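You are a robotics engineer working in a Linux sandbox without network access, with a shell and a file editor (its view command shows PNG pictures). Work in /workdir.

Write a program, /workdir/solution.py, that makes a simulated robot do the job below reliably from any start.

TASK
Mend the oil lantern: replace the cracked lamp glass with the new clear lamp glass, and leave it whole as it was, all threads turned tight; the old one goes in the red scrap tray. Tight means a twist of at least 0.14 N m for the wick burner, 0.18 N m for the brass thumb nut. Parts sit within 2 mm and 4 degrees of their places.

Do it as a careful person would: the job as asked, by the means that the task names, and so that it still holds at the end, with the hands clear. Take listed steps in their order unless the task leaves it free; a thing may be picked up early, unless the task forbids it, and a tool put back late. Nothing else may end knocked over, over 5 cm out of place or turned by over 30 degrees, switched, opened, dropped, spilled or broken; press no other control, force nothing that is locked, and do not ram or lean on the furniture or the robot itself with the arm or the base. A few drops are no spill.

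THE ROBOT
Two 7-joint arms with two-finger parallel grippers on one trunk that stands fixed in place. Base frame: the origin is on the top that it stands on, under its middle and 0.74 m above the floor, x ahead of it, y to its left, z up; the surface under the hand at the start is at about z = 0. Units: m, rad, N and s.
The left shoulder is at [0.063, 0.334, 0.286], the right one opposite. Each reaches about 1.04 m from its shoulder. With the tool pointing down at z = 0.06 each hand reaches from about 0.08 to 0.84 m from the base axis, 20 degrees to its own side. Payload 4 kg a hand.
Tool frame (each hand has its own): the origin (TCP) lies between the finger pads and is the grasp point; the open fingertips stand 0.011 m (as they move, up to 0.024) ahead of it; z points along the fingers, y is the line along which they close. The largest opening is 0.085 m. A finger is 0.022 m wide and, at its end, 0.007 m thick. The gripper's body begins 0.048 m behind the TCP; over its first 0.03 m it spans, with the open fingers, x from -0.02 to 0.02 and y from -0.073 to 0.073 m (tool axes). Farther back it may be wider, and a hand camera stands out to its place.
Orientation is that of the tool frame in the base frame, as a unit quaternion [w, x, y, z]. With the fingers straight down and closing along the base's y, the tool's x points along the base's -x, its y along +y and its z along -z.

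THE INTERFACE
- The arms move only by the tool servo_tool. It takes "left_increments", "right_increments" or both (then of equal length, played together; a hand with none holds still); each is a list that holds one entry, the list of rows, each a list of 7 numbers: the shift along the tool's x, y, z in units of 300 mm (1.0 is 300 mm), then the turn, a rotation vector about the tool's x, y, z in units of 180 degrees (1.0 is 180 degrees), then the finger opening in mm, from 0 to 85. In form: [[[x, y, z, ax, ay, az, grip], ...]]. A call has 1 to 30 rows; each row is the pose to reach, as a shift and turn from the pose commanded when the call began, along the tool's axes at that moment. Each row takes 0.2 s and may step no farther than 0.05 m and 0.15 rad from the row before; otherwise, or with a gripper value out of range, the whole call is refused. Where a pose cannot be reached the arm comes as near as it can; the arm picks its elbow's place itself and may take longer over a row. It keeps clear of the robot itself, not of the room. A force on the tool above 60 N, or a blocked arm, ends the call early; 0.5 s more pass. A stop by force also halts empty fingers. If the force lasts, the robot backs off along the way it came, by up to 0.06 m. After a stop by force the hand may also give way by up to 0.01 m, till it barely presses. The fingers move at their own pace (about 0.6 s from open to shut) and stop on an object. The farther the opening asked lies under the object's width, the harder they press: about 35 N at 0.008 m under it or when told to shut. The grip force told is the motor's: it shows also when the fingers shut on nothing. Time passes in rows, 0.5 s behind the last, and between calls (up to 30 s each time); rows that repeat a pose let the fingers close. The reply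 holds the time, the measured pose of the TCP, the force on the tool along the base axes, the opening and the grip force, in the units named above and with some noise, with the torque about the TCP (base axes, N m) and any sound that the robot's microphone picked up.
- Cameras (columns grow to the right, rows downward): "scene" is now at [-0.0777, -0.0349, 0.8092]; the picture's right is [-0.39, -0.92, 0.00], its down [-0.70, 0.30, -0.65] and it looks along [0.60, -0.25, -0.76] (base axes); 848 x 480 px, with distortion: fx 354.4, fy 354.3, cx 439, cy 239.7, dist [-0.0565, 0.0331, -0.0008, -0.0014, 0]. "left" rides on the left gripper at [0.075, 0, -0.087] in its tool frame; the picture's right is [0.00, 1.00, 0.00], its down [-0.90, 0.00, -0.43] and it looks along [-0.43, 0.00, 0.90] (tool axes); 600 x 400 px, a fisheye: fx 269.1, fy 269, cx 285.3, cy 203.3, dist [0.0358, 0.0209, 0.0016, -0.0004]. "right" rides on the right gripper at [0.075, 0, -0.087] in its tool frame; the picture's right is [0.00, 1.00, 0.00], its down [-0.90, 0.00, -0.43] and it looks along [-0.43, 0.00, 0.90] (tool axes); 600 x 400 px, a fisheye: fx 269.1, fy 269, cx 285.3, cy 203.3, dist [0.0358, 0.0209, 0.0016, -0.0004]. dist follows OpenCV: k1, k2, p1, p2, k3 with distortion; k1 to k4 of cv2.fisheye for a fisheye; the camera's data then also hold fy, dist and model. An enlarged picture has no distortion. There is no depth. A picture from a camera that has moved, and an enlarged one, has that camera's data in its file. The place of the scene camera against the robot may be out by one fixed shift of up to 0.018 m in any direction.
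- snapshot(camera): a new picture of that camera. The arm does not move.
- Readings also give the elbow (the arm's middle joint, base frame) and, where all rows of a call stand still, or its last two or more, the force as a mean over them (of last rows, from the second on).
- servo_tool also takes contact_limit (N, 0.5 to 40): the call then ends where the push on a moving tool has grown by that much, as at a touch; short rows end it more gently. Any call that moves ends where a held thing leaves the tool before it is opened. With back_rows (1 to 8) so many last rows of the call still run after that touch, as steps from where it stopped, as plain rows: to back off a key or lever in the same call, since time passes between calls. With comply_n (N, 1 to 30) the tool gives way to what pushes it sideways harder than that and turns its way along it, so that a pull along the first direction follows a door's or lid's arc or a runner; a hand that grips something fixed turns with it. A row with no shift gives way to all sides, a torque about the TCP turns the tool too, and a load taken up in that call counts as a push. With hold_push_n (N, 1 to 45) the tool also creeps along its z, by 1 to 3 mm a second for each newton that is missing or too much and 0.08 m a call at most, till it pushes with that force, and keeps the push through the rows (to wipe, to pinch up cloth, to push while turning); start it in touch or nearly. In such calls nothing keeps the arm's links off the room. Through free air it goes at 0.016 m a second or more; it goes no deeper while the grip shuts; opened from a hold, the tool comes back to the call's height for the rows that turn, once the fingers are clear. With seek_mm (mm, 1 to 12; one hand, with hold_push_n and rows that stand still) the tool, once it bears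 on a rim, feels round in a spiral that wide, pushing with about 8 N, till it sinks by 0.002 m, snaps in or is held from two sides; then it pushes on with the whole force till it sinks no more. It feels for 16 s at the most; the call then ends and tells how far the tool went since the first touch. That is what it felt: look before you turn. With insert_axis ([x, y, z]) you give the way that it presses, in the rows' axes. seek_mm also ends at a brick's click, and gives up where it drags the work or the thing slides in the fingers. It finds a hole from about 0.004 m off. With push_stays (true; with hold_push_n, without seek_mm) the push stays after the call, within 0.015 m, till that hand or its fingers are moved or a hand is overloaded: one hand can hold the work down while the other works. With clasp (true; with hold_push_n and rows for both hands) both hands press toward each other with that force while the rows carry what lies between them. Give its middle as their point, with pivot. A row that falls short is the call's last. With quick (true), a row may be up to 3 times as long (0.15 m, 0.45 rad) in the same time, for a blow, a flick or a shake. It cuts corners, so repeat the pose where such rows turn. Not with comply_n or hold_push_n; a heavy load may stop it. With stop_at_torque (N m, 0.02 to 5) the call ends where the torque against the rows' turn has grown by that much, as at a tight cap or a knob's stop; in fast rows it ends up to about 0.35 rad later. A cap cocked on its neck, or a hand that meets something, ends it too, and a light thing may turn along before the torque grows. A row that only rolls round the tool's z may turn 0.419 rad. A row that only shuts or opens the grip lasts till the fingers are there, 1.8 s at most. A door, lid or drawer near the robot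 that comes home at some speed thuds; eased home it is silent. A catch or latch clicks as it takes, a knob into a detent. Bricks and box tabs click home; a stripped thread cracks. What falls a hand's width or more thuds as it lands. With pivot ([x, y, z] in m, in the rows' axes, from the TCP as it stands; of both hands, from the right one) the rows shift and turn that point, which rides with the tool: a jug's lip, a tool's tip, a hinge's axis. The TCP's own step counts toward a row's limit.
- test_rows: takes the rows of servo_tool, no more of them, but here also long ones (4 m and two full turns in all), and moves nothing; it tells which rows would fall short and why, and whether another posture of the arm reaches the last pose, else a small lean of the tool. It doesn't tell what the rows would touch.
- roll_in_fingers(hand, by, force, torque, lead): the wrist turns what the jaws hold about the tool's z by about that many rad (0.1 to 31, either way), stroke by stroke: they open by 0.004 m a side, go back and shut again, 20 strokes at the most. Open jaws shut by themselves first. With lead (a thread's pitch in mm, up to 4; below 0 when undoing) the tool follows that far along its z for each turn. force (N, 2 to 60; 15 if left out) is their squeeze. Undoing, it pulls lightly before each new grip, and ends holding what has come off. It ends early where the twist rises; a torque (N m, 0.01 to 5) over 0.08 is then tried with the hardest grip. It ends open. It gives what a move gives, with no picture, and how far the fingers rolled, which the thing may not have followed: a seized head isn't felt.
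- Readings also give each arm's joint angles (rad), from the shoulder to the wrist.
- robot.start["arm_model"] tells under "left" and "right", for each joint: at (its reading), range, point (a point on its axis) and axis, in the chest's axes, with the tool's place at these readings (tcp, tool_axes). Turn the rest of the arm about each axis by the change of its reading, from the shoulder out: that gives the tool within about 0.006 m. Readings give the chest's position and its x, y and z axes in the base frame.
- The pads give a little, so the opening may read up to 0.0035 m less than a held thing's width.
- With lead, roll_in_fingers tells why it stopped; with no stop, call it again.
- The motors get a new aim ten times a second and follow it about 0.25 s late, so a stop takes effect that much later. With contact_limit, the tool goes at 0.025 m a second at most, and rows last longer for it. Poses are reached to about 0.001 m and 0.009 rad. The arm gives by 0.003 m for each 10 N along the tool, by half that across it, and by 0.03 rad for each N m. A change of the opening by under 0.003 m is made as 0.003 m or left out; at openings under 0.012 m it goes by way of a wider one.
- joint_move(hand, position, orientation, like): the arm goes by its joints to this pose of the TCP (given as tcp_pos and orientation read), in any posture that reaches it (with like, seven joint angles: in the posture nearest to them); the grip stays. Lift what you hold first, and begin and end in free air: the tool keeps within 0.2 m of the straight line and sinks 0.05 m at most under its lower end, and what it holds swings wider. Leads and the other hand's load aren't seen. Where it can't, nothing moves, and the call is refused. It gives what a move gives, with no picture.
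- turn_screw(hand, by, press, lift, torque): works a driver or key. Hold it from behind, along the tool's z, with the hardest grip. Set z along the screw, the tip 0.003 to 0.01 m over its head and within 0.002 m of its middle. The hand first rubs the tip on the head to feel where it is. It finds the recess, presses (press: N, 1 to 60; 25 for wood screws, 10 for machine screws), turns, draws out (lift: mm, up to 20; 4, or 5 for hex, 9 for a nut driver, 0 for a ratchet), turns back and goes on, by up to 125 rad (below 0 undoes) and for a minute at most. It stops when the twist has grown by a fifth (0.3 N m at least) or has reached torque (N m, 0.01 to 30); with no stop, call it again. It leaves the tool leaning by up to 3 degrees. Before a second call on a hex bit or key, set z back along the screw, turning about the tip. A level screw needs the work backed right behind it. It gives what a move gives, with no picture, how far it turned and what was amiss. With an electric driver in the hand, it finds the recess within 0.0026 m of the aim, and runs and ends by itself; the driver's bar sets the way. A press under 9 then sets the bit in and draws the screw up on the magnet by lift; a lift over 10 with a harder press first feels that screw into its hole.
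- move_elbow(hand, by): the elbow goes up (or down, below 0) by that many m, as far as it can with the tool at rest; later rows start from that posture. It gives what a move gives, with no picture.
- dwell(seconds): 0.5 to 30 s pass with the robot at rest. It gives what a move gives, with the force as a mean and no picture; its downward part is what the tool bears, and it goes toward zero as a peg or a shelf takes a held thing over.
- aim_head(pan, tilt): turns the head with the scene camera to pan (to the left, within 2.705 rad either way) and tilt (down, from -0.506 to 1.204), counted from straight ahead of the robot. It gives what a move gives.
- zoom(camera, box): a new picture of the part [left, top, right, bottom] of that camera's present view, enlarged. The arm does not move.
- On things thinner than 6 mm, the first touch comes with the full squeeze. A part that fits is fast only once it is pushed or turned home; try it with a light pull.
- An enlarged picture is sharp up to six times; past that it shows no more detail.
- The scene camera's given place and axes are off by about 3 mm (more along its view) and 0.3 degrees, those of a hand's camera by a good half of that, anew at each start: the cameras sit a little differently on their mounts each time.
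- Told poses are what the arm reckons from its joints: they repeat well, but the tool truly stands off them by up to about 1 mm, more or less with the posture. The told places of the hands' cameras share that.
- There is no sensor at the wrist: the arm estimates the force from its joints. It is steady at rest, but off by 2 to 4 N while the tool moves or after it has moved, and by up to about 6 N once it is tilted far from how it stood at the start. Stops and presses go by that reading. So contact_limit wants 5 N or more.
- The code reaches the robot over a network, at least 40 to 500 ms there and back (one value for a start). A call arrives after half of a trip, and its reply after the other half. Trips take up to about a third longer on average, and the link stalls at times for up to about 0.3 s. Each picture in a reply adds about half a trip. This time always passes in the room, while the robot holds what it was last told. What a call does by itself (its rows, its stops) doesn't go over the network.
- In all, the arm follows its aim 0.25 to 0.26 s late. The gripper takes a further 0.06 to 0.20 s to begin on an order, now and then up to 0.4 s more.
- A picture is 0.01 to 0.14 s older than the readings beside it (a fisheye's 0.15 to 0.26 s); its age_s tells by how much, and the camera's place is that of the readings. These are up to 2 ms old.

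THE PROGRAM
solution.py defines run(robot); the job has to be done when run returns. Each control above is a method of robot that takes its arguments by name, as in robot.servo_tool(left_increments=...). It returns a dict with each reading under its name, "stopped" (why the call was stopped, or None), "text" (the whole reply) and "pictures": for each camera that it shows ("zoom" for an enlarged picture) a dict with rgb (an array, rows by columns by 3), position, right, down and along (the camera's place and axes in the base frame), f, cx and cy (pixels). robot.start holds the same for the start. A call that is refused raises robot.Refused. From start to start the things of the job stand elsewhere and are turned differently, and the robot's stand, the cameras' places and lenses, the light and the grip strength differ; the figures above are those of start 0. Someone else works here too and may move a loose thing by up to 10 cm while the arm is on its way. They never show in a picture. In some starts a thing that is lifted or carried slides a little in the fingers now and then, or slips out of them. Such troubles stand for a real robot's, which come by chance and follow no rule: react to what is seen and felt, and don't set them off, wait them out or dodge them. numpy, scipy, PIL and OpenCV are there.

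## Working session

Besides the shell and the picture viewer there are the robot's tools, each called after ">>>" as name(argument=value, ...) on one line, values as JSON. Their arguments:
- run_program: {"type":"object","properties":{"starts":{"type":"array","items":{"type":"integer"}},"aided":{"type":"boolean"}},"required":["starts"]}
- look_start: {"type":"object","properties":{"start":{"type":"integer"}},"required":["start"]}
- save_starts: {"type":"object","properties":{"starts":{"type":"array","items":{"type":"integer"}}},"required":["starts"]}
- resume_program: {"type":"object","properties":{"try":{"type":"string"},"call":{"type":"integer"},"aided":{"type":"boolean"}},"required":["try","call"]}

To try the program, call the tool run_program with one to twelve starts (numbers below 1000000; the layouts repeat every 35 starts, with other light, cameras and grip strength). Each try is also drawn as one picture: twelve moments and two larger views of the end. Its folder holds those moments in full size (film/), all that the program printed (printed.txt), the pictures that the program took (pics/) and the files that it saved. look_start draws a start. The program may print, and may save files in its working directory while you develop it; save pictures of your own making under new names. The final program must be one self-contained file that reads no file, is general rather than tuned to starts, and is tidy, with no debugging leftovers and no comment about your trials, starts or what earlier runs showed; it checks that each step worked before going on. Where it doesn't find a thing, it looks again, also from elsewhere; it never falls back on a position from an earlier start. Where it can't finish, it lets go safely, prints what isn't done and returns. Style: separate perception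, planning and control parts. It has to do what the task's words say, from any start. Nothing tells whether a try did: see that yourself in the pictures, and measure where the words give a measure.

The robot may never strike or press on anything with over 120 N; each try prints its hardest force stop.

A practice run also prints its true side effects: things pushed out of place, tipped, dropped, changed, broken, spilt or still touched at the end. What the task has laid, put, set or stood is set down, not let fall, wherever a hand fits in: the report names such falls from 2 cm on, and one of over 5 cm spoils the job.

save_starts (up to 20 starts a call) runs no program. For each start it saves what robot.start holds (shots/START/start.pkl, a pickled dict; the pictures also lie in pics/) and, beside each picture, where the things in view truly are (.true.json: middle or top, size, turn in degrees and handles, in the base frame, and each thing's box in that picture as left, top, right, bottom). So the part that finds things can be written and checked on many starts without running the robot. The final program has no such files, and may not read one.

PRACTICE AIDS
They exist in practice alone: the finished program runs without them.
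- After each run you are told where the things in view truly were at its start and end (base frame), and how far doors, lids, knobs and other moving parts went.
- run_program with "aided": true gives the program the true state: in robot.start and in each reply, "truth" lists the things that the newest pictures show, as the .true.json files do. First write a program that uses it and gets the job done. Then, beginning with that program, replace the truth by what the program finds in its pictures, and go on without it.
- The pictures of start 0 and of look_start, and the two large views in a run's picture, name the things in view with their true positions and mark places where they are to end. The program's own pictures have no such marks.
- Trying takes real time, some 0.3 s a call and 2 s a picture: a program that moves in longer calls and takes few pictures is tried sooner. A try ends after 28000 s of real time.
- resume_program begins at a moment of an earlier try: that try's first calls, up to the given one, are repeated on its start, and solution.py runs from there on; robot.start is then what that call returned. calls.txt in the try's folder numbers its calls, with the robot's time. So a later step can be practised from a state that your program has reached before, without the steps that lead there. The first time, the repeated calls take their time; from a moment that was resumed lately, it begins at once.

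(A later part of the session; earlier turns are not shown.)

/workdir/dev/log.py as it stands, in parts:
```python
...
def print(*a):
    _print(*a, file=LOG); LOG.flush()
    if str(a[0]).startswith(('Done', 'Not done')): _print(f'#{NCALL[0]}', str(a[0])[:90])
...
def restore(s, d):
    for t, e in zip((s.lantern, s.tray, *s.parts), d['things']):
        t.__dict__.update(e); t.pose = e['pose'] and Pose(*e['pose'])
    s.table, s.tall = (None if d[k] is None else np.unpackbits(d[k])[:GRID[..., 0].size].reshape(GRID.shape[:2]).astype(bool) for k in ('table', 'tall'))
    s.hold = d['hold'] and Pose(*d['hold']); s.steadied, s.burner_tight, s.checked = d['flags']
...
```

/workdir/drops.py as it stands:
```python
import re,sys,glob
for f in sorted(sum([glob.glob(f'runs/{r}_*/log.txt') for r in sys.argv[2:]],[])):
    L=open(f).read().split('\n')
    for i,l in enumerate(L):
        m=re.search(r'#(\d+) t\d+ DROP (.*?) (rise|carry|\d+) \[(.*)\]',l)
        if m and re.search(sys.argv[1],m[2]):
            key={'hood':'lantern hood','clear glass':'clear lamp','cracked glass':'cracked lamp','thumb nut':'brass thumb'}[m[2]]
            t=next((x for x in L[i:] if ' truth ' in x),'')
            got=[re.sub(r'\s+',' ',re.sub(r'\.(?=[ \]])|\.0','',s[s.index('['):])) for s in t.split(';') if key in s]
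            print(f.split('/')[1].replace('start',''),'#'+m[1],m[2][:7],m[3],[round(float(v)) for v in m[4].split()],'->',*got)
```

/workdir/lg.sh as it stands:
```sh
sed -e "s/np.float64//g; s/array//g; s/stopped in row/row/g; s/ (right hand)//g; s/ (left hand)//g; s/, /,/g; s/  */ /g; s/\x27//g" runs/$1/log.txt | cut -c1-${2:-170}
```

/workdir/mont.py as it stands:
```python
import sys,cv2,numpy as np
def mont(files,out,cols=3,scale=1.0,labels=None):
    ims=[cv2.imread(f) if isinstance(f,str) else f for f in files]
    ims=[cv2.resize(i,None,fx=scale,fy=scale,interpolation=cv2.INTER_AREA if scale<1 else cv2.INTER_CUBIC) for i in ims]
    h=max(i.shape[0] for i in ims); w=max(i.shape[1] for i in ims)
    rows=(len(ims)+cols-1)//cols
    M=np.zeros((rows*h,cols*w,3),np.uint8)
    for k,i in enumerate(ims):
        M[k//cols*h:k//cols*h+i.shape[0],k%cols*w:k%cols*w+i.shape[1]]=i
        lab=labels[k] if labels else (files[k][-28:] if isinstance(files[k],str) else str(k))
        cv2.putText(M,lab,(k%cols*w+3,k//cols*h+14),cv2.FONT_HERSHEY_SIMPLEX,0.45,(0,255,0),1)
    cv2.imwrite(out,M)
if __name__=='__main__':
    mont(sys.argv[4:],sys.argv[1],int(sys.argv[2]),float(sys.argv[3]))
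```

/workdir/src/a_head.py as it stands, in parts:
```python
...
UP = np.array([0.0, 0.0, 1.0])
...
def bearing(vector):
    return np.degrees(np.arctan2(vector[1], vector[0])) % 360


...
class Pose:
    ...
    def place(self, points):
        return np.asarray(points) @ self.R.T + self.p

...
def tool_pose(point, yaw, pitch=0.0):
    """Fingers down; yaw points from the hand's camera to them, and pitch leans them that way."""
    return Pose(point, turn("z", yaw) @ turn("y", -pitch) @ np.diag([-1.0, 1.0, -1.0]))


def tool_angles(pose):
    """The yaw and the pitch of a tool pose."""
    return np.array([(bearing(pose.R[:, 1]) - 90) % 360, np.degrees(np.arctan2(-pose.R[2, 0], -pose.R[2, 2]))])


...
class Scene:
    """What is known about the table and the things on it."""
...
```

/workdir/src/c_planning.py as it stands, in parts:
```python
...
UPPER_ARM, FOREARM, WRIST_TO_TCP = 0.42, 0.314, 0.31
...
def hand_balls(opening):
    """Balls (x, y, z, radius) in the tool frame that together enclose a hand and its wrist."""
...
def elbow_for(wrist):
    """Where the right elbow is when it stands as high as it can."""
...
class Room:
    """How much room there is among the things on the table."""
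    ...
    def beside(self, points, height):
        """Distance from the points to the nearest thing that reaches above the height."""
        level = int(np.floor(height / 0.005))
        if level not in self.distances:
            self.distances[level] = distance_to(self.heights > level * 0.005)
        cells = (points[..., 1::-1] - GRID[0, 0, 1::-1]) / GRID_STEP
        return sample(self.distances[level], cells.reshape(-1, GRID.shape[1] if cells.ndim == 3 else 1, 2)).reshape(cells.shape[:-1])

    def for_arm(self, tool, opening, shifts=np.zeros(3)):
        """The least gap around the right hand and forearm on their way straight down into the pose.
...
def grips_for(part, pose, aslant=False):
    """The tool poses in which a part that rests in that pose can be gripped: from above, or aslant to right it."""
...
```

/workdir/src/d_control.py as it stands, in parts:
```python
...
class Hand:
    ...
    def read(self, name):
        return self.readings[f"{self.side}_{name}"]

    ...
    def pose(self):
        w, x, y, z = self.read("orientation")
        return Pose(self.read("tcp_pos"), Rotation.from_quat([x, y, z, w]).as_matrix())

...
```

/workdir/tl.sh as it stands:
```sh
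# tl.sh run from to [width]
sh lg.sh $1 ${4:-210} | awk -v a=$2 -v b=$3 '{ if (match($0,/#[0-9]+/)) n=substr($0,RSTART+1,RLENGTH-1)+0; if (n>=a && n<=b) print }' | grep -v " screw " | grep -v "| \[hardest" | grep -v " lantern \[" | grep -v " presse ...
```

```bash
cd /workdir && for s in 41 43; do echo "== $s"; ls runs/018_start$s | head -20 | tr '\n' ' '; grep -n -i "stop\|Trouble\|DROP\|heard" runs/018_start$s/log.txt | cut -c1-220 | head -50; done
```

```text
== 41
calls.txt film film.png log.txt pics printed.txt s012.pkl s060.pkl s070.pkl s104.pkl s114.pkl s123.pkl s136.pkl s145.pkl s176.pkl s191.pkl s198.pkl s205.pkl s212.pkl s219.pkl 26:  #127 t335 DROP hood 179 [ 422.3 -206.2  228. ]
27:Trouble: test drop
34:  #148 t366 DROP cracked glass 54 [ 559.3 -261.8  209.4]
35:Trouble: test drop
45:Trouble: the cracked glass is not on the lantern
52:  #184 t412 right z125.9 stopped in row 3 (right hand): the force on the tool passed its limit at 71 N (the readings are from after the | []
53:Trouble: the right arm was stopped: stopped in row 3 (right hand): the force on the tool passed its limit at 71 N (the readings are from after the stop); the commanded pose is now the measured one
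60:Trouble: there is no room to look at the cracked glass
67:Trouble: there is no room to look at the cracked glass
74:Trouble: there is no room to look at the cracked glass
81:Trouble: there is no room to look at the cracked glass
88:Trouble: there is no room to look at the cracked glass
95:Trouble: there is no room to look at the cracked glass
102:Trouble: there is no room to look at the cracked glass
109:Trouble: there is no room to look at the cracked glass
116:Trouble: there is no room to look at the cracked glass
123:Trouble: there is no room to look at the cracked glass
== 43
calls.txt film film.png log.txt pics printed.txt s012.pkl s060.pkl s070.pkl s104.pkl s114.pkl s122.pkl s135.pkl s144.pkl s179.pkl s196.pkl s213.pkl solution.py v006.pkl v008.pkl 26:  #125 t311 right z228.1  | ['heard: thud']
27:  #126 t312 DROP hood 277 [ 331.4 -169.   228.5]
28:Trouble: test drop
35:  #147 t341 DROP cracked glass 65 [ 558.6 -262.7  210.2]
36:Trouble: test drop
49:Trouble: the cracked glass is not on the lantern
62:Trouble: the cracked glass has been moved
70:  #204 t400 right z126.4 stopped in row 3 (right hand): the force on the tool passed its limit at 95 N (the readings are from after the | []
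71:Trouble: the right arm was stopped: stopped in row 3 (right hand): the force on the tool passed its limit at 95 N (the readings are from after the stop); the commanded pose is now the measured one
82:Trouble: the fingers met something
91:Trouble: the thumb nut was not found
95:Trouble: the thumb nut was not found
97:Trouble: the thumb nut was not found
101:Trouble: the thumb nut was not found
103:Trouble: the thumb nut was not found
108:Trouble: the thumb nut was not found
112:Trouble: the thumb nut was not found
117:Trouble: the thumb nut was not found
```

```bash
cd /workdir && sh tl.sh 018_start41 140 200 260; echo; sh tl.sh 018_start43 140 225 260
```

```text
#145 t363 == scrap cracked glass
 #148 t366 DROP cracked glass 54 [ 559.3 -261.8 209.4]
Trouble: test drop
 #153 t373 SAMPLE wide
 #154 t373 SAMPLE at
 #157 t376 SAMPLE wide
 #158 t376 SAMPLE at
 #161 t379 SAMPLE wide
 #162 t379 SAMPLE at
 #165 t384 SAMPLE wide
 #166 t384 SAMPLE at
 #170 t394 truth new [ 482 -172 45] t0 y-88; hood [ 435 -221 29] t0 y142; nut [ 385 -135 18] t0 y-126; nut [425 -81 18] t0 y-79; old [ 582 -423 26] t90 y-136; 
Trouble: the cracked glass is not on the lantern
 #176 t402 examine cracked glass [246 14] t90 m0.75 s1.00 true t90 err 551.1
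 #176 t402 survey nut [ 385 -135] t0/0 err 0.3; nut [425 -81] t0/0 err 0.4; hood [ 434 -221] t0/0 err 0.7; cracked glass [246 14] t90/90 err 551.1; clear glass [ 480 -170] t0/0 err 2.2
 #176 t402 truth new [ 482 -172 45] t0 y-88; hood [ 435 -221 29] t0 y142; nut [ 385 -135 18] t0 y-126; nut [425 -81 18] t0 y-79; old [ 582 -423 26] t90 y-136; 
#176 t402 == pick up cracked glass
 #181 t409 examine cracked glass [238 17] t90 m0.81 s1.00 true t90 err 558.5
 #182 t411 right z131.8 | [right hand out of reach,approached as far as the arm can: row 1]
 #184 t412 right z125.9 row 3: the force on the tool passed its limit at 71 N (the readings are from after the
Trouble: the right arm was stopped: row 3: the force on the tool passed its limit at 71 N (the readings are from after the stop)
 #191 t424 examine cracked glass [ 692 -685] t90 m0.82 s1.00 true t90 err 283.9
 #191 t424 survey nut [ 384 -135] t0/0 err 1.1; nut [424 -81] t0/0 err 0.9; hood [ 435 -221] t0/0 err 0.5; cracked glass [ 692 -685] t90/90 err 283.9; clear glass [ 480 -171] t0/0 err 2.5
 #191 t424 truth new [ 482 -172 45] t0 y-88; hood [ 435 -221 29] t0 y142; nut [ 385 -135 18] t0 y-126; nut [425 -81 18] t0 y-79; old [ 582 -423 26] t90 y-136; 
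#191 t424 == pick up cracked glass
 #192 t424 right z380.0 | [right hand would fall short: row 5,6 (row 5: joint 4 at its end (1 is at the shoulder); short by 0.032 m and 0.105 rad; no clear posture reaches the last pose from here; it does with the tool turne
 #193 t424 right z380.0 | [right hand would fall short: row 5,6 (row 5: joint 4 at its end (1 is at the shoulder); short by 0.083 m and 0.297 rad; no clear posture reaches the last pose from here; it does with the tool turne
Trouble: there is no room to look at the cracked glass
 #198 t428 examine cracked glass [ 692 -686] t90 m0.82 s1.00 true t90 err 284.9
 #198 t428 survey nut [ 384 -135] t0/0 err 0.8; nut [424 -81] t0/0 err 1; hood [ 434 -221] t0/0 err 1; cracked glass [ 692 -686] t90/90 err 284.9; clear glass [ 480 -171] t0/0 err 2.6
 #198 t428 truth new [ 482 -172 45] t0 y-88; hood [ 435 -221 29] t0 y142; nut [ 385 -135 18] t0 y-126; nut [425 -81 18] t0 y-79; old [ 582 -423 26] t90 y-136; 
#198 t428 == pick up cracked glass
 #199 t428 right z379.8 | [right hand would fall short: row 5,6 (row 5: joint 4 at its end (1 is at the shoulder); short by 0.031 m and 0.105 rad; no clear posture reaches the last pose from here; it does with the tool turne
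 #200 t428 right z379.8 | [right hand would fall short: row 5,6 (row 5: joint 4 at its end (1 is at the shoulder); short by 0.082 m and 0.297 rad; no clear posture reaches the last pose from here; it does with the tool turne
Trouble: there is no room to look at the cracked glass

#144 t338 == scrap cracked glass
 #147 t341 DROP cracked glass 65 [ 558.6 -262.7 210.2]
Trouble: test drop
 #152 t347 SAMPLE wide
 #153 t347 SAMPLE at
 #154 t347 SAMPLE lantern
 #157 t350 SAMPLE wide
 #158 t350 SAMPLE at
 #159 t350 SAMPLE lantern
 #162 t354 SAMPLE wide
 #163 t354 SAMPLE at
 #166 t357 SAMPLE wide
 #167 t357 SAMPLE at
 #168 t357 SAMPLE lantern
 #172 t368 truth new [400 -69 45] t0 y16; hood [ 352 -153 29] t0 y137; nut [ 396 -220 18] t0 y-128; nut [ 430 -160 18] t0 y-79; old [ 416 -339 50] t135 y97; 
Trouble: the cracked glass is not on the lantern
 #178 t374 examine cracked glass [252 -0] t0 m0.69 s1.00 true t135 err 376.4
 #179 t374 examine cracked glass [ 408 -344] t90 m0.86 s0.83 true t135 err 9.2
 #179 t374 survey nut [ 395 -219] t0/0 err 1.8; nut [ 429 -158] t0/0 err 1.9; hood [ 353 -152] t0/0 err 1.3; cracked glass [ 408 -344] t90/135 err 9.2; clear glass [400 -68] t0/0 err 1.2
 #179 t374 truth new [400 -69 45] t0 y16; hood [ 352 -153 29] t0 y137; nut [ 396 -220 18] t0 y-128; nut [ 430 -160 18] t0 y-79; old [ 416 -339 50] t135 y97; 
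#179 t374 == pick up cracked glass
 #183 t379 examine cracked glass [ 735 -585] t90 m0.64 s0.48 true t135 err 402.6
 #184 t379 examine cracked glass [ 688 -508] t90 m0.52 s1.00 true t135 err 320.1
 #185 t379 examine cracked glass [450 11] t90 m0.20 s0.71 true t135 err 351.3
 #186 t379 examine cracked glass [ 765 -554] t90 m0.63 s0.36 true t135 err 410.3
 #187 t379 examine cracked glass [ 688 -508] t90 m0.49 s1.00 true t135 err 320.2
 #188 t379 examine cracked glass [ 539 -295] t0 m0.70 s0.56 true t135 err 131.2
 #189 t379 examine cracked glass [ 518 -273] t0 m0.78 s0.52 true t135 err 121.2
Trouble: the cracked glass has been moved
 #195 t390 examine cracked glass [267 -3] t90 m0.73 s1.00 true t135 err 367.8
 #196 t390 examine cracked glass [238 7] t90 m0.76 s1.00 true t135 err 389.1
 #196 t390 survey nut [ 395 -219] t0/0 err 1.8; nut [ 429 -158] t0/0 err 1.9; hood [ 353 -152] t0/0 err 1; cracked glass [238 7] t90/135 err 389.1; clear glass [400 -68] t0/0 err 1.0
 #196 t390 truth new [400 -69 45] t0 y16; hood [ 352 -153 29] t0 y137; nut [ 396 -220 18] t0 y-128; nut [ 430 -160 18] t0 y-79; old [ 416 -339 50] t135 y97; 
#196 t390 == pick up cracked glass
 #201 t397 examine cracked glass [238 12] t90 m0.82 s1.00 true t135 err 393.2
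 #202 t398 right z134.3 | [right hand out of reach,approached as far as the arm can: row 1]
 #204 t400 right z126.4 row 3: the force on the tool passed its limit at 95 N (the readings are from after the
Trouble: the right arm was stopped: row 3: the force on the tool passed its limit at 95 N (the readings are from after the stop)
 #210 t409 examine cracked glass [248 -2] t0 m0.69 s1.00 true t135 err 376.5
 #211 t409 examine cracked glass [236 13] t90 m0.57 s1.00 true t135 err 395.3
 #212 t409 examine cracked glass [241 2] t0 m0.71 s1.00 true t135 err 383.0
 #213 t409 examine cracked glass [ 406 -342] t0 m0.83 s1.00 true t135 err 10.1
 #213 t409 survey nut [ 395 -218] t0/0 err 2.1; nut [ 430 -158] t0/0 err 1.8; hood [ 353 -152] t0/0 err 1.3; cracked glass [ 406 -342] t0/135 err 10.1; clear glass [400 -68] t0/0 err 1.0
 #213 t409 truth new [400 -69 45] t0 y16; hood [ 352 -153 29] t0 y137; nut [ 396 -220 18] t0 y-128; nut [ 430 -160 18] t0 y-79; old [ 416 -339 50] t135 y97; 
#213 t409 == pick up cracked glass
 #218 t416 examine cracked glass [ 415 -348] t90 m0.73 s1.00 true t135 err 8.8
 #219 t418 right z149.0 | [right hand out of reach,approached as far as the arm can: row 1]
 #225 t426 right z71.2 contact
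Trouble: the fingers met something
```

View /workdir/runs/018_start41/film.png

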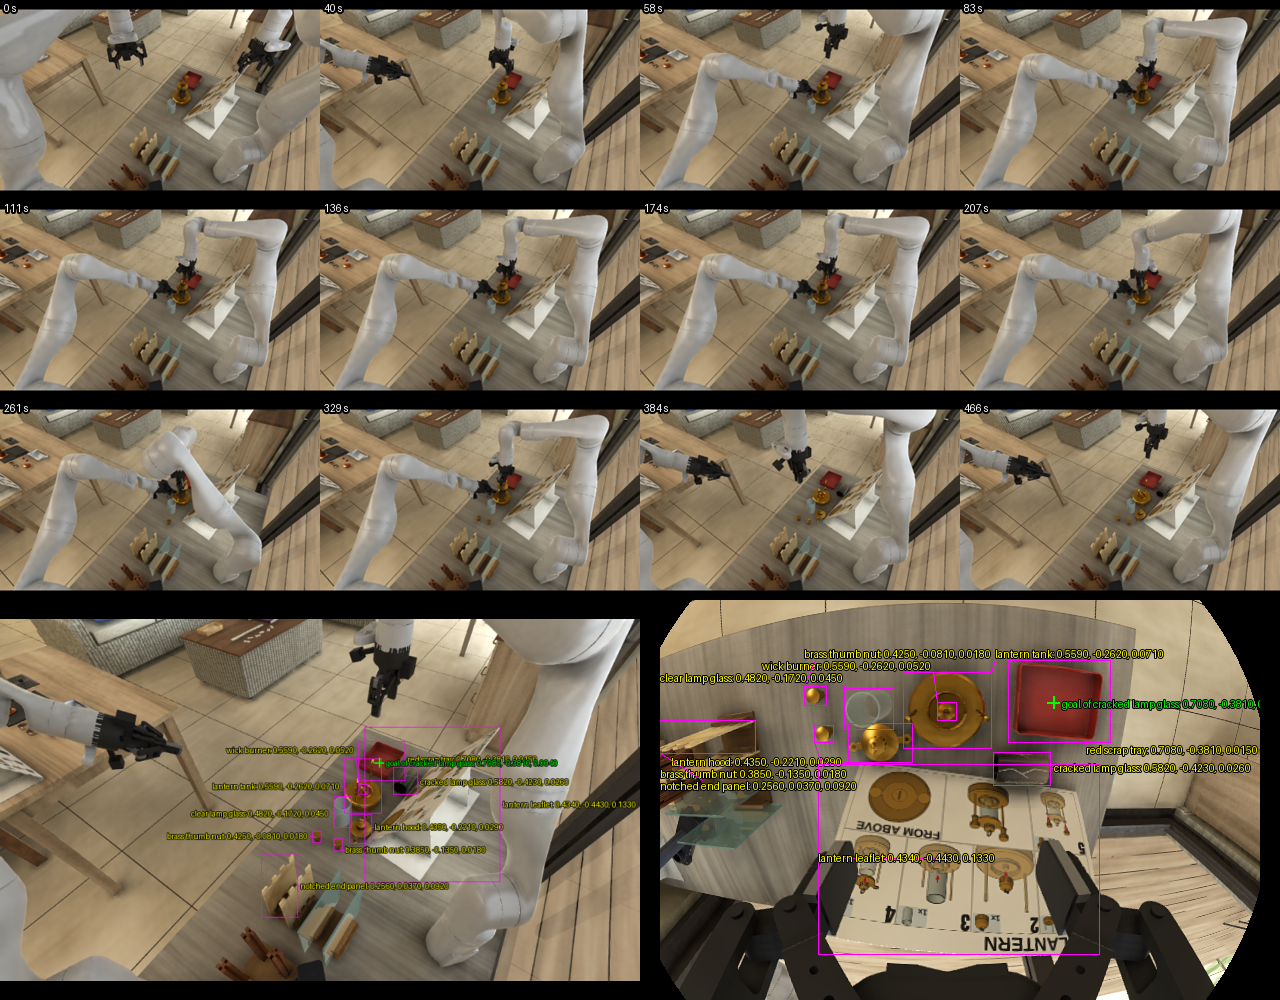

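```bash
cd /workdir && for d in runs/01[2-8]_start*; do [ -f $d/log.txt ] && awk -v d=$(basename $d) '/==/{step=$0} /DROP/{drop=1} /Trouble/{ if ($0 ~ /test drop/) {td=1} else if ($0 ~ /moved|not in the fingers|not as it was|not where/) print d, "|", step, "|", substr($0,1,70), (td?"(after test drop)":"") }' $d/log.txt; done | cut -c1-170 | head -70
```

```text
015_start10 | #164 t393 == put on clear glass | Trouble: the clear glass is not where it was 
016_start12 | #130 t318 == take off hood | Trouble: the lantern is not as it was (after test drop)
016_start12 | #135 t324 == take off hood | Trouble: the lantern is not as it was (after test drop)
016_start12 | #140 t328 == take off hood | Trouble: the lantern is not as it was (after test drop)
016_start12 | #145 t332 == take off hood | Trouble: the hood is not in the fingers (after test drop)
016_start12 | #163 t360 == take off hood | Trouble: the lantern is not as it was (after test drop)
016_start12 | #168 t366 == take off hood | Trouble: the lantern is not as it was (after test drop)
016_start12 | #173 t370 == take off hood | Trouble: the lantern is not as it was (after test drop)
016_start12 | #178 t374 == take off hood | Trouble: the lantern is not as it was (after test drop)
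016_start12 | #183 t378 == take off hood | Trouble: the lantern is not as it was (after test drop)
016_start12 | #188 t383 == take off hood | Trouble: the lantern is not as it was (after test drop)
016_start16 | #69 t173 == unscrew thumb nut | Trouble: the thumb nut has been moved (after test drop)
016_start16 | #125 t302 == set aside thumb nut | Trouble: the thumb nut has been moved (after test drop)
016_start16 | #135 t314 == set aside thumb nut | Trouble: the thumb nut has been moved (after test drop)
016_start16 | #140 t319 == set aside thumb nut | Trouble: the thumb nut has been moved (after test drop)
016_start16 | #147 t327 == set aside thumb nut | Trouble: the thumb nut has been moved (after test drop)
016_start16 | #152 t332 == set aside thumb nut | Trouble: the thumb nut has been moved (after test drop)
016_start16 | #161 t343 == set aside thumb nut | Trouble: the thumb nut has been moved (after test drop)
016_start16 | #166 t349 == set aside thumb nut | Trouble: the thumb nut has been moved (after test drop)
016_start18 | #190 t442 == take off cracked glass | Trouble: the cracked glass is not in the fingers (after test drop)
016_start18 | #210 t482 == take off cracked glass | Trouble: the cracked glass is not in the fingers (after test drop)
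016_start18 | #228 t518 == take off cracked glass | Trouble: the cracked glass is not in the fingers (after test drop)
016_start18 | #246 t556 == take off cracked glass | Trouble: the cracked glass is not in the fingers (after test drop)
016_start18 | #369 t764 == put on thumb nut | Trouble: the thumb nut is not in the fingers (after test drop)
016_start19 | #115 t288 == set aside thumb nut | Trouble: the thumb nut has been moved (after test drop)
016_start21 | #150 t334 == tighten burner lantern | Trouble: the thumb nut is not in the fingers (after test drop)
016_start21 | #219 t429 == put on hood | Trouble: the hood is not where it was (after test drop)
016_start21 | #308 t586 == put on thumb nut | Trouble: the thumb nut is not in the fingers (after test drop)
016_start21 | #396 t723 == set aside thumb nut | Trouble: the thumb nut is not in the fingers (after test drop)
016_start22 | #166 t371 == put on clear glass | Trouble: the clear glass is not in the fingers 
016_start24 | #185 t401 == tighten burner lantern | Trouble: the thumb nut has been moved (after test drop)
016_start24 | #221 t454 == put on clear glass | Trouble: the thumb nut has been moved (after test drop)
016_start24 | #314 t580 == put on thumb nut | Trouble: the thumb nut is not in the fingers (after test drop)
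017_start27 | #471 t854 == put on thumb nut | Trouble: the thumb nut is not where it was (after test drop)
017_start29 | #425 t769 == put on thumb nut | Trouble: the thumb nut is not where it was (after test drop)
017_start37 | #232 t454 == put on clear glass | Trouble: the clear glass is not in the fingers (after test drop)
018_start43 | #179 t374 == pick up cracked glass | Trouble: the cracked glass has been moved (after test drop)
018_start47 | #169 t364 == pick up cracked glass | Trouble: the cracked glass is not in the fingers (after test drop)
```

```bash
cd /workdir && python3 drops.py 'glass|hood' 018 | cut -c1-230 | head -60
```

```text
018_38 #126 hood 243 [411, -136, 229] -> [ 376 -139 29] t0 y-179
018_38 #146 cracked 192 [619, -312, 246] -> [ 11262 -1272 -60781] t156 y-92
018_39 #144 cracked 65 [558, -263, 211] -> [ 559 -263 81] t0 y136
018_39 #188 cracked 293 [705, -381, 247] -> [ 692 -349 30] t90 y-44
018_39 #308 clear g 140 [507, -140, 249] -> [ 11971 -603 -60737] t86 y-16
018_40 #130 hood 251 [352, -204, 229] -> [ 308 -131 19] t121 y173
018_41 #127 hood 179 [422, -206, 228] -> [ 435 -221 29] t0 y142
018_41 #148 cracked 54 [559, -262, 209] -> [ 582 -423 26] t90 y-136
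018_42 #127 hood 254 [381, -137, 230] -> [ 338 -114 29] t0 y-153
018_42 #147 cracked 282 [693, -370, 245] -> [ 712 -430 49] t0 y-146
018_42 #187 cracked 97 [713, -431, 213] -> [ 708 -400 49] t0 y-155
018_42 #228 cracked 90 [708, -400, 214] -> [ 684 -356 30] t90 y-31
018_42 #320 clear g 87 [466, -165, 212] -> [ 11957 -605 -60725] t71 y111
018_43 #126 hood 277 [331, -169, 228] -> [ 352 -153 29] t0 y137
018_43 #147 cracked 65 [559, -263, 210] -> [ 416 -339 50] t135 y97
018_44 #125 hood 223 [375, -207, 228] -> [ 317 -280 19] t121 y-48
018_45 #148 cracked 88 [557, -262, 210] -> [ 558 -262 81] t0 y137
018_45 #189 cracked 77 [558, -262, 210] -> [ 558 -262 81] t0 y129
018_45 #225 cracked 105 [558, -262, 246] -> [ 558 -262 81] t0 y132
018_45 #328 clear g 207 [517, -191, 260] -> [420 -57 26] t90 y38
018_46 #130 hood 184 [467, -223, 228] -> [ 511 -250 29] t0 y102
018_46 #151 cracked 206 [668, -357, 245] -> [ 11236 -1291 -60743] t94 y66
018_47 #142 cracked 299 [705, -383, 245] -> [ 733 -377 30] t90 y58
018_47 #205 cracked 120 [728, -341, 173] -> [ 706 -400 30] t90 y-137
018_47 #254 cracked 57 [683, -376, 136] -> [ 708 -391 30] t90 y-137
018_49 #131 hood 208 [470, -138, 230] -> [ 418 -236 19] t121 y-176
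018_50 #129 hood 173 [596, -371, 229] -> [ 572 -372 19] t119 y158
```

```bash
cd /workdir && cat > mv.py <<'EOF'
import glob, pickle, re, os, numpy as np
for d in sorted(glob.glob('runs/01[3-8]_start*')):
    fs = sorted(glob.glob(d + '/v*.pkl'))
    last = {}
    out = []
    try:
        import json
        s = d.split('start')[1]
        t = json.load(open(f'shots/{s}/pics/000_scene.true.json')) if os.path.exists(f'shots/{s}/pics/000_scene.true.json') else None
    except Exception as e: t = None
    for f in fs:
        v = pickle.load(open(f, 'rb'))
        tcp = v['tcp'][0]
        for t in v.get('truth', []):
            if 'centre' not in t: continue
            n = t['name']
            if any(k in n for k in ('tank', 'tray', 'leaflet')) or ('clear' in n and t['centre'][2] < 0.05):
                c = np.array(t['centre'])
                if n in last and np.linalg.norm(c - last[n]) > 0.012: out.append(f"{os.path.basename(f)[1:4]} {n[:10]} {np.linalg.norm(c-last[n])*1000:.0f}")
                last[n] = c
    print(os.path.basename(d), len(fs), out)
EOF
python3 mv.py | grep -v '\[\]$' | cut -c1-200; ls runs | wc -l; grep -l -i "someone\|was moved\|moved by" runs/*/printed.txt runs/*/calls.txt 2>/dev/null | head
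```

```text
014_start17 8 ['018 clear lamp 58']
015_start10 52 ['173 clear lamp 55']
015_start17 59 ['039 clear lamp 223']
016_start18 87 ['042 clear lamp 277']
016_start22 65 ['175 clear lamp 63', '187 clear lamp 20']
017_start27 127 ['198 clear lamp 72', '225 clear lamp 53', '250 clear lamp 21']
017_start28 132 ['217 clear lamp 70']
017_start29 212 ['264 clear lamp 94', '295 clear lamp 46', '321 clear lamp 20']
017_start31 64 ['038 clear lamp 61']
017_start33 114 ['239 clear lamp 83', '266 clear lamp 55', '291 clear lamp 25', '309 clear lamp 50']
017_start34 59 ['040 clear lamp 344', '051 lantern le 26', '053 lantern le 21', '077 lantern le 22', '096 clear lamp 67']
017_start35 430 ['023 clear lamp 72', '045 clear lamp 215']
017_start37 85 ['251 clear lamp 52', '271 clear lamp 31']
018_start39 167 ['312 clear lamp 61856']
018_start42 134 ['325 clear lamp 61848']
018_start43 112 ['230 lantern le 13']
018_start45 83 ['332 clear lamp 97', '361 clear lamp 105', '386 clear lamp 21']
018_start47 114 ['188 red scrap  12', '202 red scrap  29', '210 red scrap  29', '251 red scrap  30', '259 red scrap  29', '299 red scrap  30', '303 red scrap  182', '307 red scrap  157', '314 red scra
60
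```

```bash
cd /workdir && cat dev/pt.py && python3 - <<'EOF'
import json, glob, collections
seen = collections.defaultdict(list)
for s in range(35):
    fs = glob.glob(f'shots/{s}/**/*.true.json', recursive=True)
    names = {}
    for f in fs:
        t = json.load(open(f)); t = t.get('things', t) if isinstance(t, dict) else t
        for x in t: names[x['name']] = x
    for n, x in names.items():
        seen[n].append((s, x.get('centre') or x.get('top'), x.get('size'), x.get('yaw')))
for n, v in seen.items():
    print(n, len(v), v[0][1:], v[-1][1:])
EOF
```

```text
import pickle,time,sys,glob,json
exec(open('/workdir/src/a_head.py').read()+open('/workdir/src/b_perception.py').read()+open('/workdir/src/c_planning.py').read())
sys.path.insert(0,'/workdir')
np.set_printoptions(precision=2,suppress=True,linewidth=200)
_l=open('/workdir/dev/log.py').read(); exec(_l[_l.index('def restore'):_l.index('def wrap')])
def draw(v,shape,pose,im=None,col=(0,255,0)):
    im=v.picture['rgb'][:,:,::-1].copy() if im is None else im
    pts,n,ok=outline(v,shape,pose); px=v.project(pose.place(pts))
    for p,o in zip(px,ok): cv2.circle(im,tuple(np.round(p).astype(int)),1,col if o else (0,0,255),-1)
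    return im
def loadv(f):
    p=pickle.load(open(f if f.endswith('pkl') else f'/workdir/runs/{f}.pkl','rb')); p['rgb']=cv2.imdecode(p['rgb'],1)
    v=View(p,Pose(*p['tcp']),p['fingers']).remount(p['mount']); v.truth=p['truth']
    if 'state' in p: v.scene=Scene(); restore(v.scene,p['state'])
    return v
def tru(v,name,near=None):
    c=[t for t in v.truth if name in t['name'] and 'centre' in t]
    return min(c,key=lambda t:np.linalg.norm(np.array(t['centre'])-near)) if near is not None else c[0]
clear lamp glass 34 ([0.542, -0.116, 0.045], [0.052, 0.051, 0.09], 154.0) ([0.538, -0.122, 0.045], [0.052, 0.051, 0.09], 177.0)
lantern hood 34 ([0.559, -0.262, 0.149], [0.116, 0.068, 0.058], 135.0) ([0.559, -0.262, 0.149], [0.116, 0.068, 0.058], 135.0)
brass thumb nut 34 ([0.524, -0.227, 0.147], [0.026, 0.026, 0.036], 135.0) ([0.524, -0.227, 0.147], [0.026, 0.026, 0.036], 135.0)
cracked lamp glass 34 ([0.559, -0.262, 0.081], [0.052, 0.051, 0.09], 135.0) ([0.559, -0.262, 0.081], [0.052, 0.051, 0.09], 135.0)
red scrap tray 34 ([0.707, -0.382, 0.004], [0.14, 0.11], 135.0) ([0.707, -0.382, 0.004], [0.14, 0.11], 135.0)
lantern leaflet 34 ([0.372, -0.468, 0.133], [0.42, 0.193, 0.265], 145.0) ([0.448, -0.485, 0.133], [0.42, 0.193, 0.265], 126.0)
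notched end panel 34 ([0.216, -0.003, 0.092], [0.11, 0.004, 0.168], 135.0) ([0.216, -0.003, 0.092], [0.11, 0.004, 0.168], 135.0)
lantern tank 25 ([0.559, -0.262, 0.071], [0.122, 0.122, 0.142], 135.0) ([0.559, -0.262, 0.071], [0.122, 0.122, 0.142], 135.0)
clear wide panel 32 ([0.173, -0.046, 0.092], [0.16, 0.004, 0.168], 135.0) ([0.131, -0.088, 0.092], [0.16, 0.004, 0.168], 135.0)
grooved post 14 ([0.127, 0.103, 0.104], [0.02, 0.02, 0.195], 135.0) ([0.127, 0.103, 0.104], [0.02, 0.02, 0.195], 135.0)
```

```bash
cd /workdir && for s in 44 49 50 40; do echo "== $s"; sh tl.sh 018_start$s 124 160 230 | head -24; ls runs/018_start$s | grep '^s1' | tr '\n' ' '; done
```

```text
== 44
 #124 t296 right z228.1 | [heard: thud]
 #125 t297 DROP hood 223 [ 374.7 -207.1 228.2]
Trouble: test drop
 #134 t307 examine hood [ 317 -280] t120 m0.69 s1.00 true t121 err 0.2
 #135 t307 examine hood [ 509 -509] t120 m0.26 s0.71 true t121 err 298.2
 #136 t307 examine hood [250 9] t120 m0.23 s1.00 true t121 err 296.4
 #137 t307 examine hood [211 -35] t120 m0.25 s1.00 true t121 err 266.6
 #141 t314 examine hood [ 317 -281] t120 m0.85 s0.50 true t121 err 1.0
 #141 t314 survey nut [ 409 -206] t0/0 err 0.3; nut [ 425 -136] t0/0 err 0.3; hood [ 317 -281] t120/121 err 1; clear glass [ 506 -126] t0/0 err 0.5
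 #141 t314 truth new [ 506 -126 45] t0 y-166; hood [ 317 -280 19] t121 y-48; nut [ 409 -206 18] t0 y-128; nut [ 425 -136 18] t0 y-121; old [ 559 -262 81] t
#141 t314 == pick up hood
Trouble: there is no room to look at the hood
 #145 t318 survey nut [ 408 -205] t0/0 err 1.2; nut [ 424 -135] t0/0 err 1.2; hood [ 320 -281] t120/121 err 3.1; clear glass [ 505 -126] t0/0 err 0.9
 #145 t318 truth new [ 506 -126 45] t0 y-166; hood [ 317 -280 19] t121 y-48; nut [ 409 -206 18] t0 y-128; nut [ 425 -136 18] t0 y-121; old [ 559 -262 81] t
#145 t318 == pick up hood
Trouble: there is no room to look at the hood
 #149 t320 survey nut [ 408 -205] t0/0 err 1.2; nut [ 424 -135] t0/0 err 1.3; hood [ 320 -281] t120/121 err 3; clear glass [ 505 -126] t0/0 err 1.0
 #149 t320 truth new [ 506 -126 45] t0 y-166; hood [ 317 -280 19] t121 y-48; nut [ 409 -206 18] t0 y-128; nut [ 425 -136 18] t0 y-121; old [ 559 -262 81] t
#149 t320 == pick up hood
Trouble: there is no room to look at the hood
 #153 t322 survey nut [ 408 -206] t0/0 err 1.1; nut [ 424 -135] t0/0 err 1.3; hood [ 320 -281] t120/121 err 3; clear glass [ 505 -126] t0/0 err 1.4
 #153 t322 truth new [ 506 -126 45] t0 y-166; hood [ 317 -280 19] t121 y-48; nut [ 409 -206 18] t0 y-128; nut [ 425 -136 18] t0 y-121; old [ 559 -262 81] t
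#153 t322 == pick up hood
Trouble: there is no room to look at the hood
s103.pkl s113.pkl s121.pkl s141.pkl s145.pkl s149.pkl s153.pkl s157.pkl s161.pkl s165.pkl s169.pkl s173.pkl s177.pkl s181.pkl s185.pkl s189.pkl == 49
#127 t324 == set aside hood
 #130 t327 right z229.4 | [heard: thud]
 #131 t328 DROP hood 208 [ 470.5 -137.9 229.6]
Trouble: test drop
 #140 t339 examine hood [ 409 -343] t120 m0.23 s1.00 true t121 err 107.7
 #141 t339 examine hood [ 418 -236] t120 m0.75 s1.00 true t121 err 0.4
 #141 t339 survey nut [391 -99] t0/0 err 1.4; nut [ 655 -474] t0/0 err 2.1; hood [ 418 -236] t120/121 err 0.4; clear glass [ 461 -114] t0/0 err 1.6
 #141 t339 truth new [ 462 -115 45] t0 y79; hood [ 418 -236 19] t121 y-176; nut [ 390 -100 18] t0 y-147; nut [ 657 -474 18] t0 y-120; old [ 559 -263 81] t0
#141 t339 == pick up hood
Trouble: there is no room to look at the hood
 #145 t345 survey nut [391 -98] t0/0 err 2.2; nut [ 655 -473] t0/0 err 2.5; hood [ 418 -234] t120/121 err 2.1; clear glass [ 462 -113] t0/0 err 2.1
 #145 t345 truth new [ 462 -115 45] t0 y79; hood [ 418 -236 19] t121 y-176; nut [ 390 -100 18] t0 y-147; nut [ 657 -474 18] t0 y-120; old [ 559 -263 81] t0
#145 t345 == pick up hood
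Trouble: there is no room to look at the hood
 #149 t348 survey nut [391 -98] t0/0 err 1.9; nut [ 655 -473] t0/0 err 1.7; hood [ 418 -234] t120/121 err 1.8; clear glass [ 462 -113] t0/0 err 2.0
 #149 t348 truth new [ 462 -115 45] t0 y79; hood [ 418 -236 19] t121 y-176; nut [ 390 -100 18] t0 y-147; nut [ 657 -474 18] t0 y-120; old [ 559 -263 81] t0
#149 t348 == pick up hood
Trouble: there is no room to look at the hood
 #153 t351 survey nut [391 -98] t0/0 err 1.9; nut [ 655 -473] t0/0 err 2.5; hood [ 418 -234] t120/121 err 2; clear glass [ 462 -113] t0/0 err 1.8
 #153 t351 truth new [ 462 -115 45] t0 y79; hood [ 418 -236 19] t121 y-176; nut [ 390 -100 18] t0 y-147; nut [ 657 -474 18] t0 y-120; old [ 559 -263 81] t0
#153 t351 == pick up hood
Trouble: there is no room to look at the hood
 #157 t354 survey nut [391 -98] t0/0 err 1.7; nut [ 655 -473] t0/0 err 2.3; hood [ 417 -234] t120/121 err 2; clear glass [ 462 -113] t0/0 err 2.1
 #157 t354 truth new [ 462 -115 45] t0 y79; hood [ 418 -236 19] t121 y-176; nut [ 390 -100 18] t0 y-147; nut [ 657 -474 18] t0 y-120; old [ 559 -263 81] t0
s107.pkl s117.pkl s127.pkl s141.pkl s145.pkl s149.pkl s153.pkl s157.pkl s161.pkl s165.pkl s169.pkl s173.pkl s177.pkl s181.pkl s185.pkl s189.pkl == 50
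#125 t313 == set aside hood
 #128 t316 right z228.7 | [heard: thud]
 #129 t317 DROP hood 173 [ 595.8 -370.7 229 ]
Trouble: test drop
 #138 t328 examine hood [ 572 -372] t120 m0.82 s1.00 true t119 err 0.3
 #138 t328 survey nut [ 389 -128] t0/0 err 1.1; nut [424 -63] t0/0 err 1.7; hood [ 572 -372] t120/119 err 0.3; clear glass [ 468 -153] t0/0 err 1.9
 #138 t328 truth new [ 469 -154 45] t0 y-66; hood [ 572 -372 19] t119 y158; nut [ 390 -129 18] t0 y-150; nut [425 -65 18] t0 y-80; old [ 559 -262 81] t0 y1
#138 t328 == pick up hood
Trouble: there is no room to look at the hood
 #142 t332 survey nut [ 389 -128] t0/0 err 1.1; nut [425 -64] t0/0 err 1.4; hood [ 573 -371] t120/119 err 1.3; clear glass [ 467 -153] t0/0 err 2.1
 #142 t332 truth new [ 469 -154 45] t0 y-66; hood [ 572 -372 19] t119 y158; nut [ 390 -129 18] t0 y-150; nut [425 -65 18] t0 y-80; old [ 559 -262 81] t0 y1
#142 t332 == pick up hood
Trouble: there is no room to look at the hood
 #146 t335 survey nut [ 389 -129] t0/0 err 1; nut [425 -64] t0/0 err 1.5; hood [ 573 -371] t120/119 err 1.5; clear glass [ 467 -153] t0/0 err 2.1
 #146 t335 truth new [ 469 -154 45] t0 y-66; hood [ 572 -372 19] t119 y158; nut [ 390 -129 18] t0 y-150; nut [425 -65 18] t0 y-80; old [ 559 -262 81] t0 y1
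#146 t335 == pick up hood
Trouble: there is no room to look at the hood
 #150 t338 survey nut [ 389 -129] t0/0 err 0.7; nut [425 -64] t0/0 err 1.1; hood [ 573 -371] t120/119 err 1.5; clear glass [ 468 -153] t0/0 err 1.6
 #150 t338 truth new [ 469 -154 45] t0 y-66; hood [ 572 -372 19] t119 y158; nut [ 390 -129 18] t0 y-150; nut [425 -65 18] t0 y-80; old [ 559 -262 81] t0 y1
#150 t338 == pick up hood
Trouble: there is no room to look at the hood
 #154 t342 survey nut [ 389 -129] t0/0 err 0.6; nut [425 -64] t0/0 err 1.4; hood [ 572 -371] t120/119 err 1.2; clear glass [ 467 -153] t0/0 err 2.0
 #154 t342 truth new [ 469 -154 45] t0 y-66; hood [ 572 -372 19] t119 y158; nut [ 390 -129 18] t0 y-150; nut [425 -65 18] t0 y-80; old [ 559 -262 81] t0 y1
#154 t342 == pick up hood
s104.pkl s114.pkl s125.pkl s138.pkl s142.pkl s146.pkl s150.pkl s154.pkl s158.pkl s162.pkl s166.pkl s170.pkl s174.pkl s178.pkl s182.pkl s186.pkl == 40
#126 t301 == set aside hood
 #129 t305 right z228.8 | [heard: thud]
 #130 t306 DROP hood 251 [ 352.5 -204.4 229 ]
Trouble: test drop
 #139 t316 examine hood [ 309 -132] t120 m0.62 s0.90 true t121 err 1.4
 #140 t316 examine hood [ 532 -465] t120 m0.25 s1.00 true t121 err 401.8
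 #141 t316 examine hood [212 -34] t120 m0.30 s1.00 true t121 err 136.5
 #142 t316 examine hood [264 2] t120 m0.22 s0.69 true t121 err 140.0
 #146 t322 examine hood [ 307 -131] t120 m0.69 s0.93 true t121 err 0.9
 #147 t322 examine hood [ 515 -444] t120 m0.17 s1.00 true t121 err 375.2
 #148 t322 examine hood [ 412 -363] t120 m0.36 s0.51 true t121 err 253.9
 #149 t322 examine hood [267 -4] t120 m0.31 s0.79 true t121 err 133.6
 #150 t322 examine hood [259 -31] t120 m0.30 s0.70 true t121 err 111.1
 #154 t330 examine hood [ 311 -133] t120 m0.65 s0.88 true t121 err 3.4
 #155 t330 examine hood [ 522 -454] t120 m0.26 s0.69 true t121 err 387.4
 #156 t330 examine hood [201 -31] t120 m0.34 s1.00 true t121 err 146.5
 #160 t337 examine hood [ 307 -132] t120 m0.66 s0.89 true t121 err 0.9
s106.pkl s116.pkl s126.pkl 
```

```bash
cd /workdir && cat > t26.py <<'EOF'
exec(open('dev/pt.py').read())
for name in ['018_start44/s141','018_start49/s141','018_start50/s138']:
    sc=Scene(); restore(sc,pickle.load(open(f'runs/{name}.pkl','rb')))
    h=sc.hood; print(name,h.pose.p*1000,h.pose.tilt,bearing(h.pose.R[:,2]),sc.steadied)
    room=Room(sc,h,None)
    for asl in (True,False):
        for g in grips_for(h,h.pose,asl):
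            wrist=g.place(-WRIST_TO_TCP*UP); el=elbow_for(wrist)
            poses=(g,tool_pose(g.p,tool_angles(g)[0]))
            gaps=[[float(room.beside(p.place(b[:3]),p.place(b[:3])[2]-b[3])-b[3]) for b in hand_balls(h.grip.gape)] for p in poses]
            print(asl,g.p*1000,tool_angles(g),'gap',room.for_arm(g,h.grip.gape),'elbow',el[2].round(3),((el-wrist)@g.R[:,2]/FOREARM).round(2),'\n   ',(np.array(gaps)*1000).round().astype(int).tolist())
EOF
python3 t26.py
```

```text
018_start44/s141 [ 338.95 -267.89   34.23] 120.00000000000001 211.12208878416368 False
True [ 307.75 -286.72   28.46] [211.12 -40.  ] gap -1.0 elbow 0.197 0.41 
    [[-8, -44, -50, -55, 13, -5, 59, 54, 50, 37, 13, 0, -17, -22], [15, -3, -7, -12, 33, 28, 55, 57, 60, 61, 8, 4, -4, -13]]
False [ 315.56 -282.01   29.31] [211.12 -20.  ] gap -0.05999999865889549 elbow 0.621 -0.81 
    [[7, -20, -30, -47, 28, 22, 62, 60, 58, 54, 17, 8, -7, -22], [20, 2, -2, -7, 36, 28, 60, 62, 64, 65, 14, 11, 4, -5]]
018_start49/s141 [ 423.03 -211.44   34.16] 119.99999999999999 257.4776088217962 False
True [ 415.13 -247.02   28.46] [257.48 -40.  ] gap -0.05999999865889549 elbow 0.579 -0.76 
    [[-28, -46, -50, -55, -2, -28, 13, -1, -17, -22, 19, 5, -8, -16], [2, -16, -20, -25, 61, 41, 7, 5, -4, -9, 11, 10, 10, 8]]
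True [ 415.13 -247.02   28.46] [77.48 40.  ] gap -0.05999999865889549 elbow 0.579 -0.76 
    [[-28, -46, -50, -55, -28, -28, 19, 5, -8, -16, 13, -1, -17, -22], [2, -16, -20, -25, -28, -28, 11, 10, 10, 8, 7, 5, -4, -9]]
False [ 417.11 -238.11   29.31] [257.48 -20.  ] gap -0.05999999865889549 elbow 0.624 -0.92 
    [[-11, -43, -50, -55, 44, 12, 18, 9, -6, -22, 25, 16, 8, -3], [9, -9, -13, -18, 65, 50, 15, 12, 5, 0, 21, 20, 18, 16]]
False [ 417.11 -238.11   29.31] [77.48 20.  ] gap -0.05999999865889549 elbow 0.624 -0.92 
    [[-11, -43, -50, -55, -28, -28, 25, 16, 8, -3, 18, 9, -6, -22], [9, -9, -13, -18, -28, -27, 21, 20, 18, 16, 15, 12, 5, 0]]
018_start50/s138 [ 578.07 -347.31   34.23] 119.99999999999999 256.21337741497535 False
True [ 569.38 -382.71   28.46] [256.21 -40.  ] gap -0.05999999865889549 elbow 0.527 -0.55 
    [[-28, -46, -50, -55, 3, -28, 13, -1, -17, -22, 5, 14, 11, -3], [6, -12, -16, -21, -20, 13, 7, 4, -4, -13, 11, 8, 29, 28]]
True [ 569.38 -382.71   28.46] [76.21 40.  ] gap -0.05999999865889549 elbow 0.527 -0.55 
    [[-28, -46, -50, -55, -28, -28, 5, 14, 11, -3, 13, -1, -17, -22], [6, -12, -16, -21, -28, -28, 11, 8, 29, 28, 7, 4, -4, -13]]
False [ 571.56 -373.84   29.31] [256.21 -20.  ] gap -0.05999999865889549 elbow 0.568 -0.73 
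    [[-6, -41, -50, -55, 10, 15, 17, 9, -6, -22, 0, 4, 27, 16], [13, -5, -9, -14, -28, 4, 14, 12, 4, -5, 3, 1, 37, 35]]
False [ 571.56 -373.84   29.31] [76.21 20.  ] gap -0.05999999865889549 elbow 0.568 -0.73 
    [[-6, -41, -50, -55, -28, -28, 0, 4, 27, 16, 17, 9, -6, -22], [13, -5, -9, -14, -28, -25, 3, 1, 37, 35, 14, 12, 4, -5]]
```

```bash
cd /workdir && cat v/show.py; cat t21.py; python3 t21.py 018_start40/v139:hood 018_start40/v146:hood 018_start44/v134:hood 018_start49/v141:hood 2>&1 | tail -8
```

```text
import sys,pickle,cv2,numpy as np
sys.path.insert(0,'/workdir')
from mont import mont
fs=[]
for i,f in enumerate(sys.argv[3:]):
    p=pickle.load(open(f,'rb')); im=cv2.imdecode(p['rgb'],1)[:,:,::-1]; cv2.imwrite(f'/tmp/s{i}.png',im); fs.append(f'/tmp/s{i}.png')
import subprocess; subprocess.run(['python3','/workdir/mont.py','/workdir/v/m.png',sys.argv[1],sys.argv[2],*fs])
exec(open('dev/pt.py').read())
from mont import mont
ims=[]
for a in sys.argv[1:]:
    f,name=a.split(':'); v=loadv(f); s=v.scene; th=getattr(s,name) if name[:3]!='nut' else s.nuts[int(name[3])]
    t=tru(v,{'lantern':'tank','old_glass':'cracked','new_glass':'clear lamp'}.get(name,name.rstrip('01'))); near=np.array(t['centre'])*FLAT
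    w=v.without(s.around(th)); fit=search(w,th,near+[0.01,-0.01,0],s.floors(th,near))
    print(a,f'{fit.match:.2f} {fit.in_sight:.2f}',fit.pose.place(th.height/2*UP)*1000,round(fit.pose.tilt),t['centre'],t['tilt'],[p.state for p in s.parts])
    ims.append(draw(w,th.shape,fit.pose))
mont(ims,'v/m.png',3,0.75)
018_start40/v139:hood 0.64 0.90 [ 309.28 -131.65   19.66] 120 [0.308, -0.131, 0.019] 121 ['loose', 'loose', 'loose', 'fitted', 'loose']
018_start40/v146:hood 0.68 0.93 [ 307.17 -131.34   19.66] 120 [0.308, -0.131, 0.019] 121 ['loose', 'loose', 'loose', 'fitted', 'loose']
018_start44/v134:hood 0.69 1.00 [ 317.2  -279.95   19.66] 120 [0.317, -0.28, 0.019] 121 ['loose', 'loose', 'loose', 'fitted', 'loose']
018_start49/v141:hood 0.75 1.00 [ 417.59 -235.96   19.66] 120 [0.418, -0.236, 0.019] 121 ['loose', 'loose', 'loose', 'fitted', 'loose']
```

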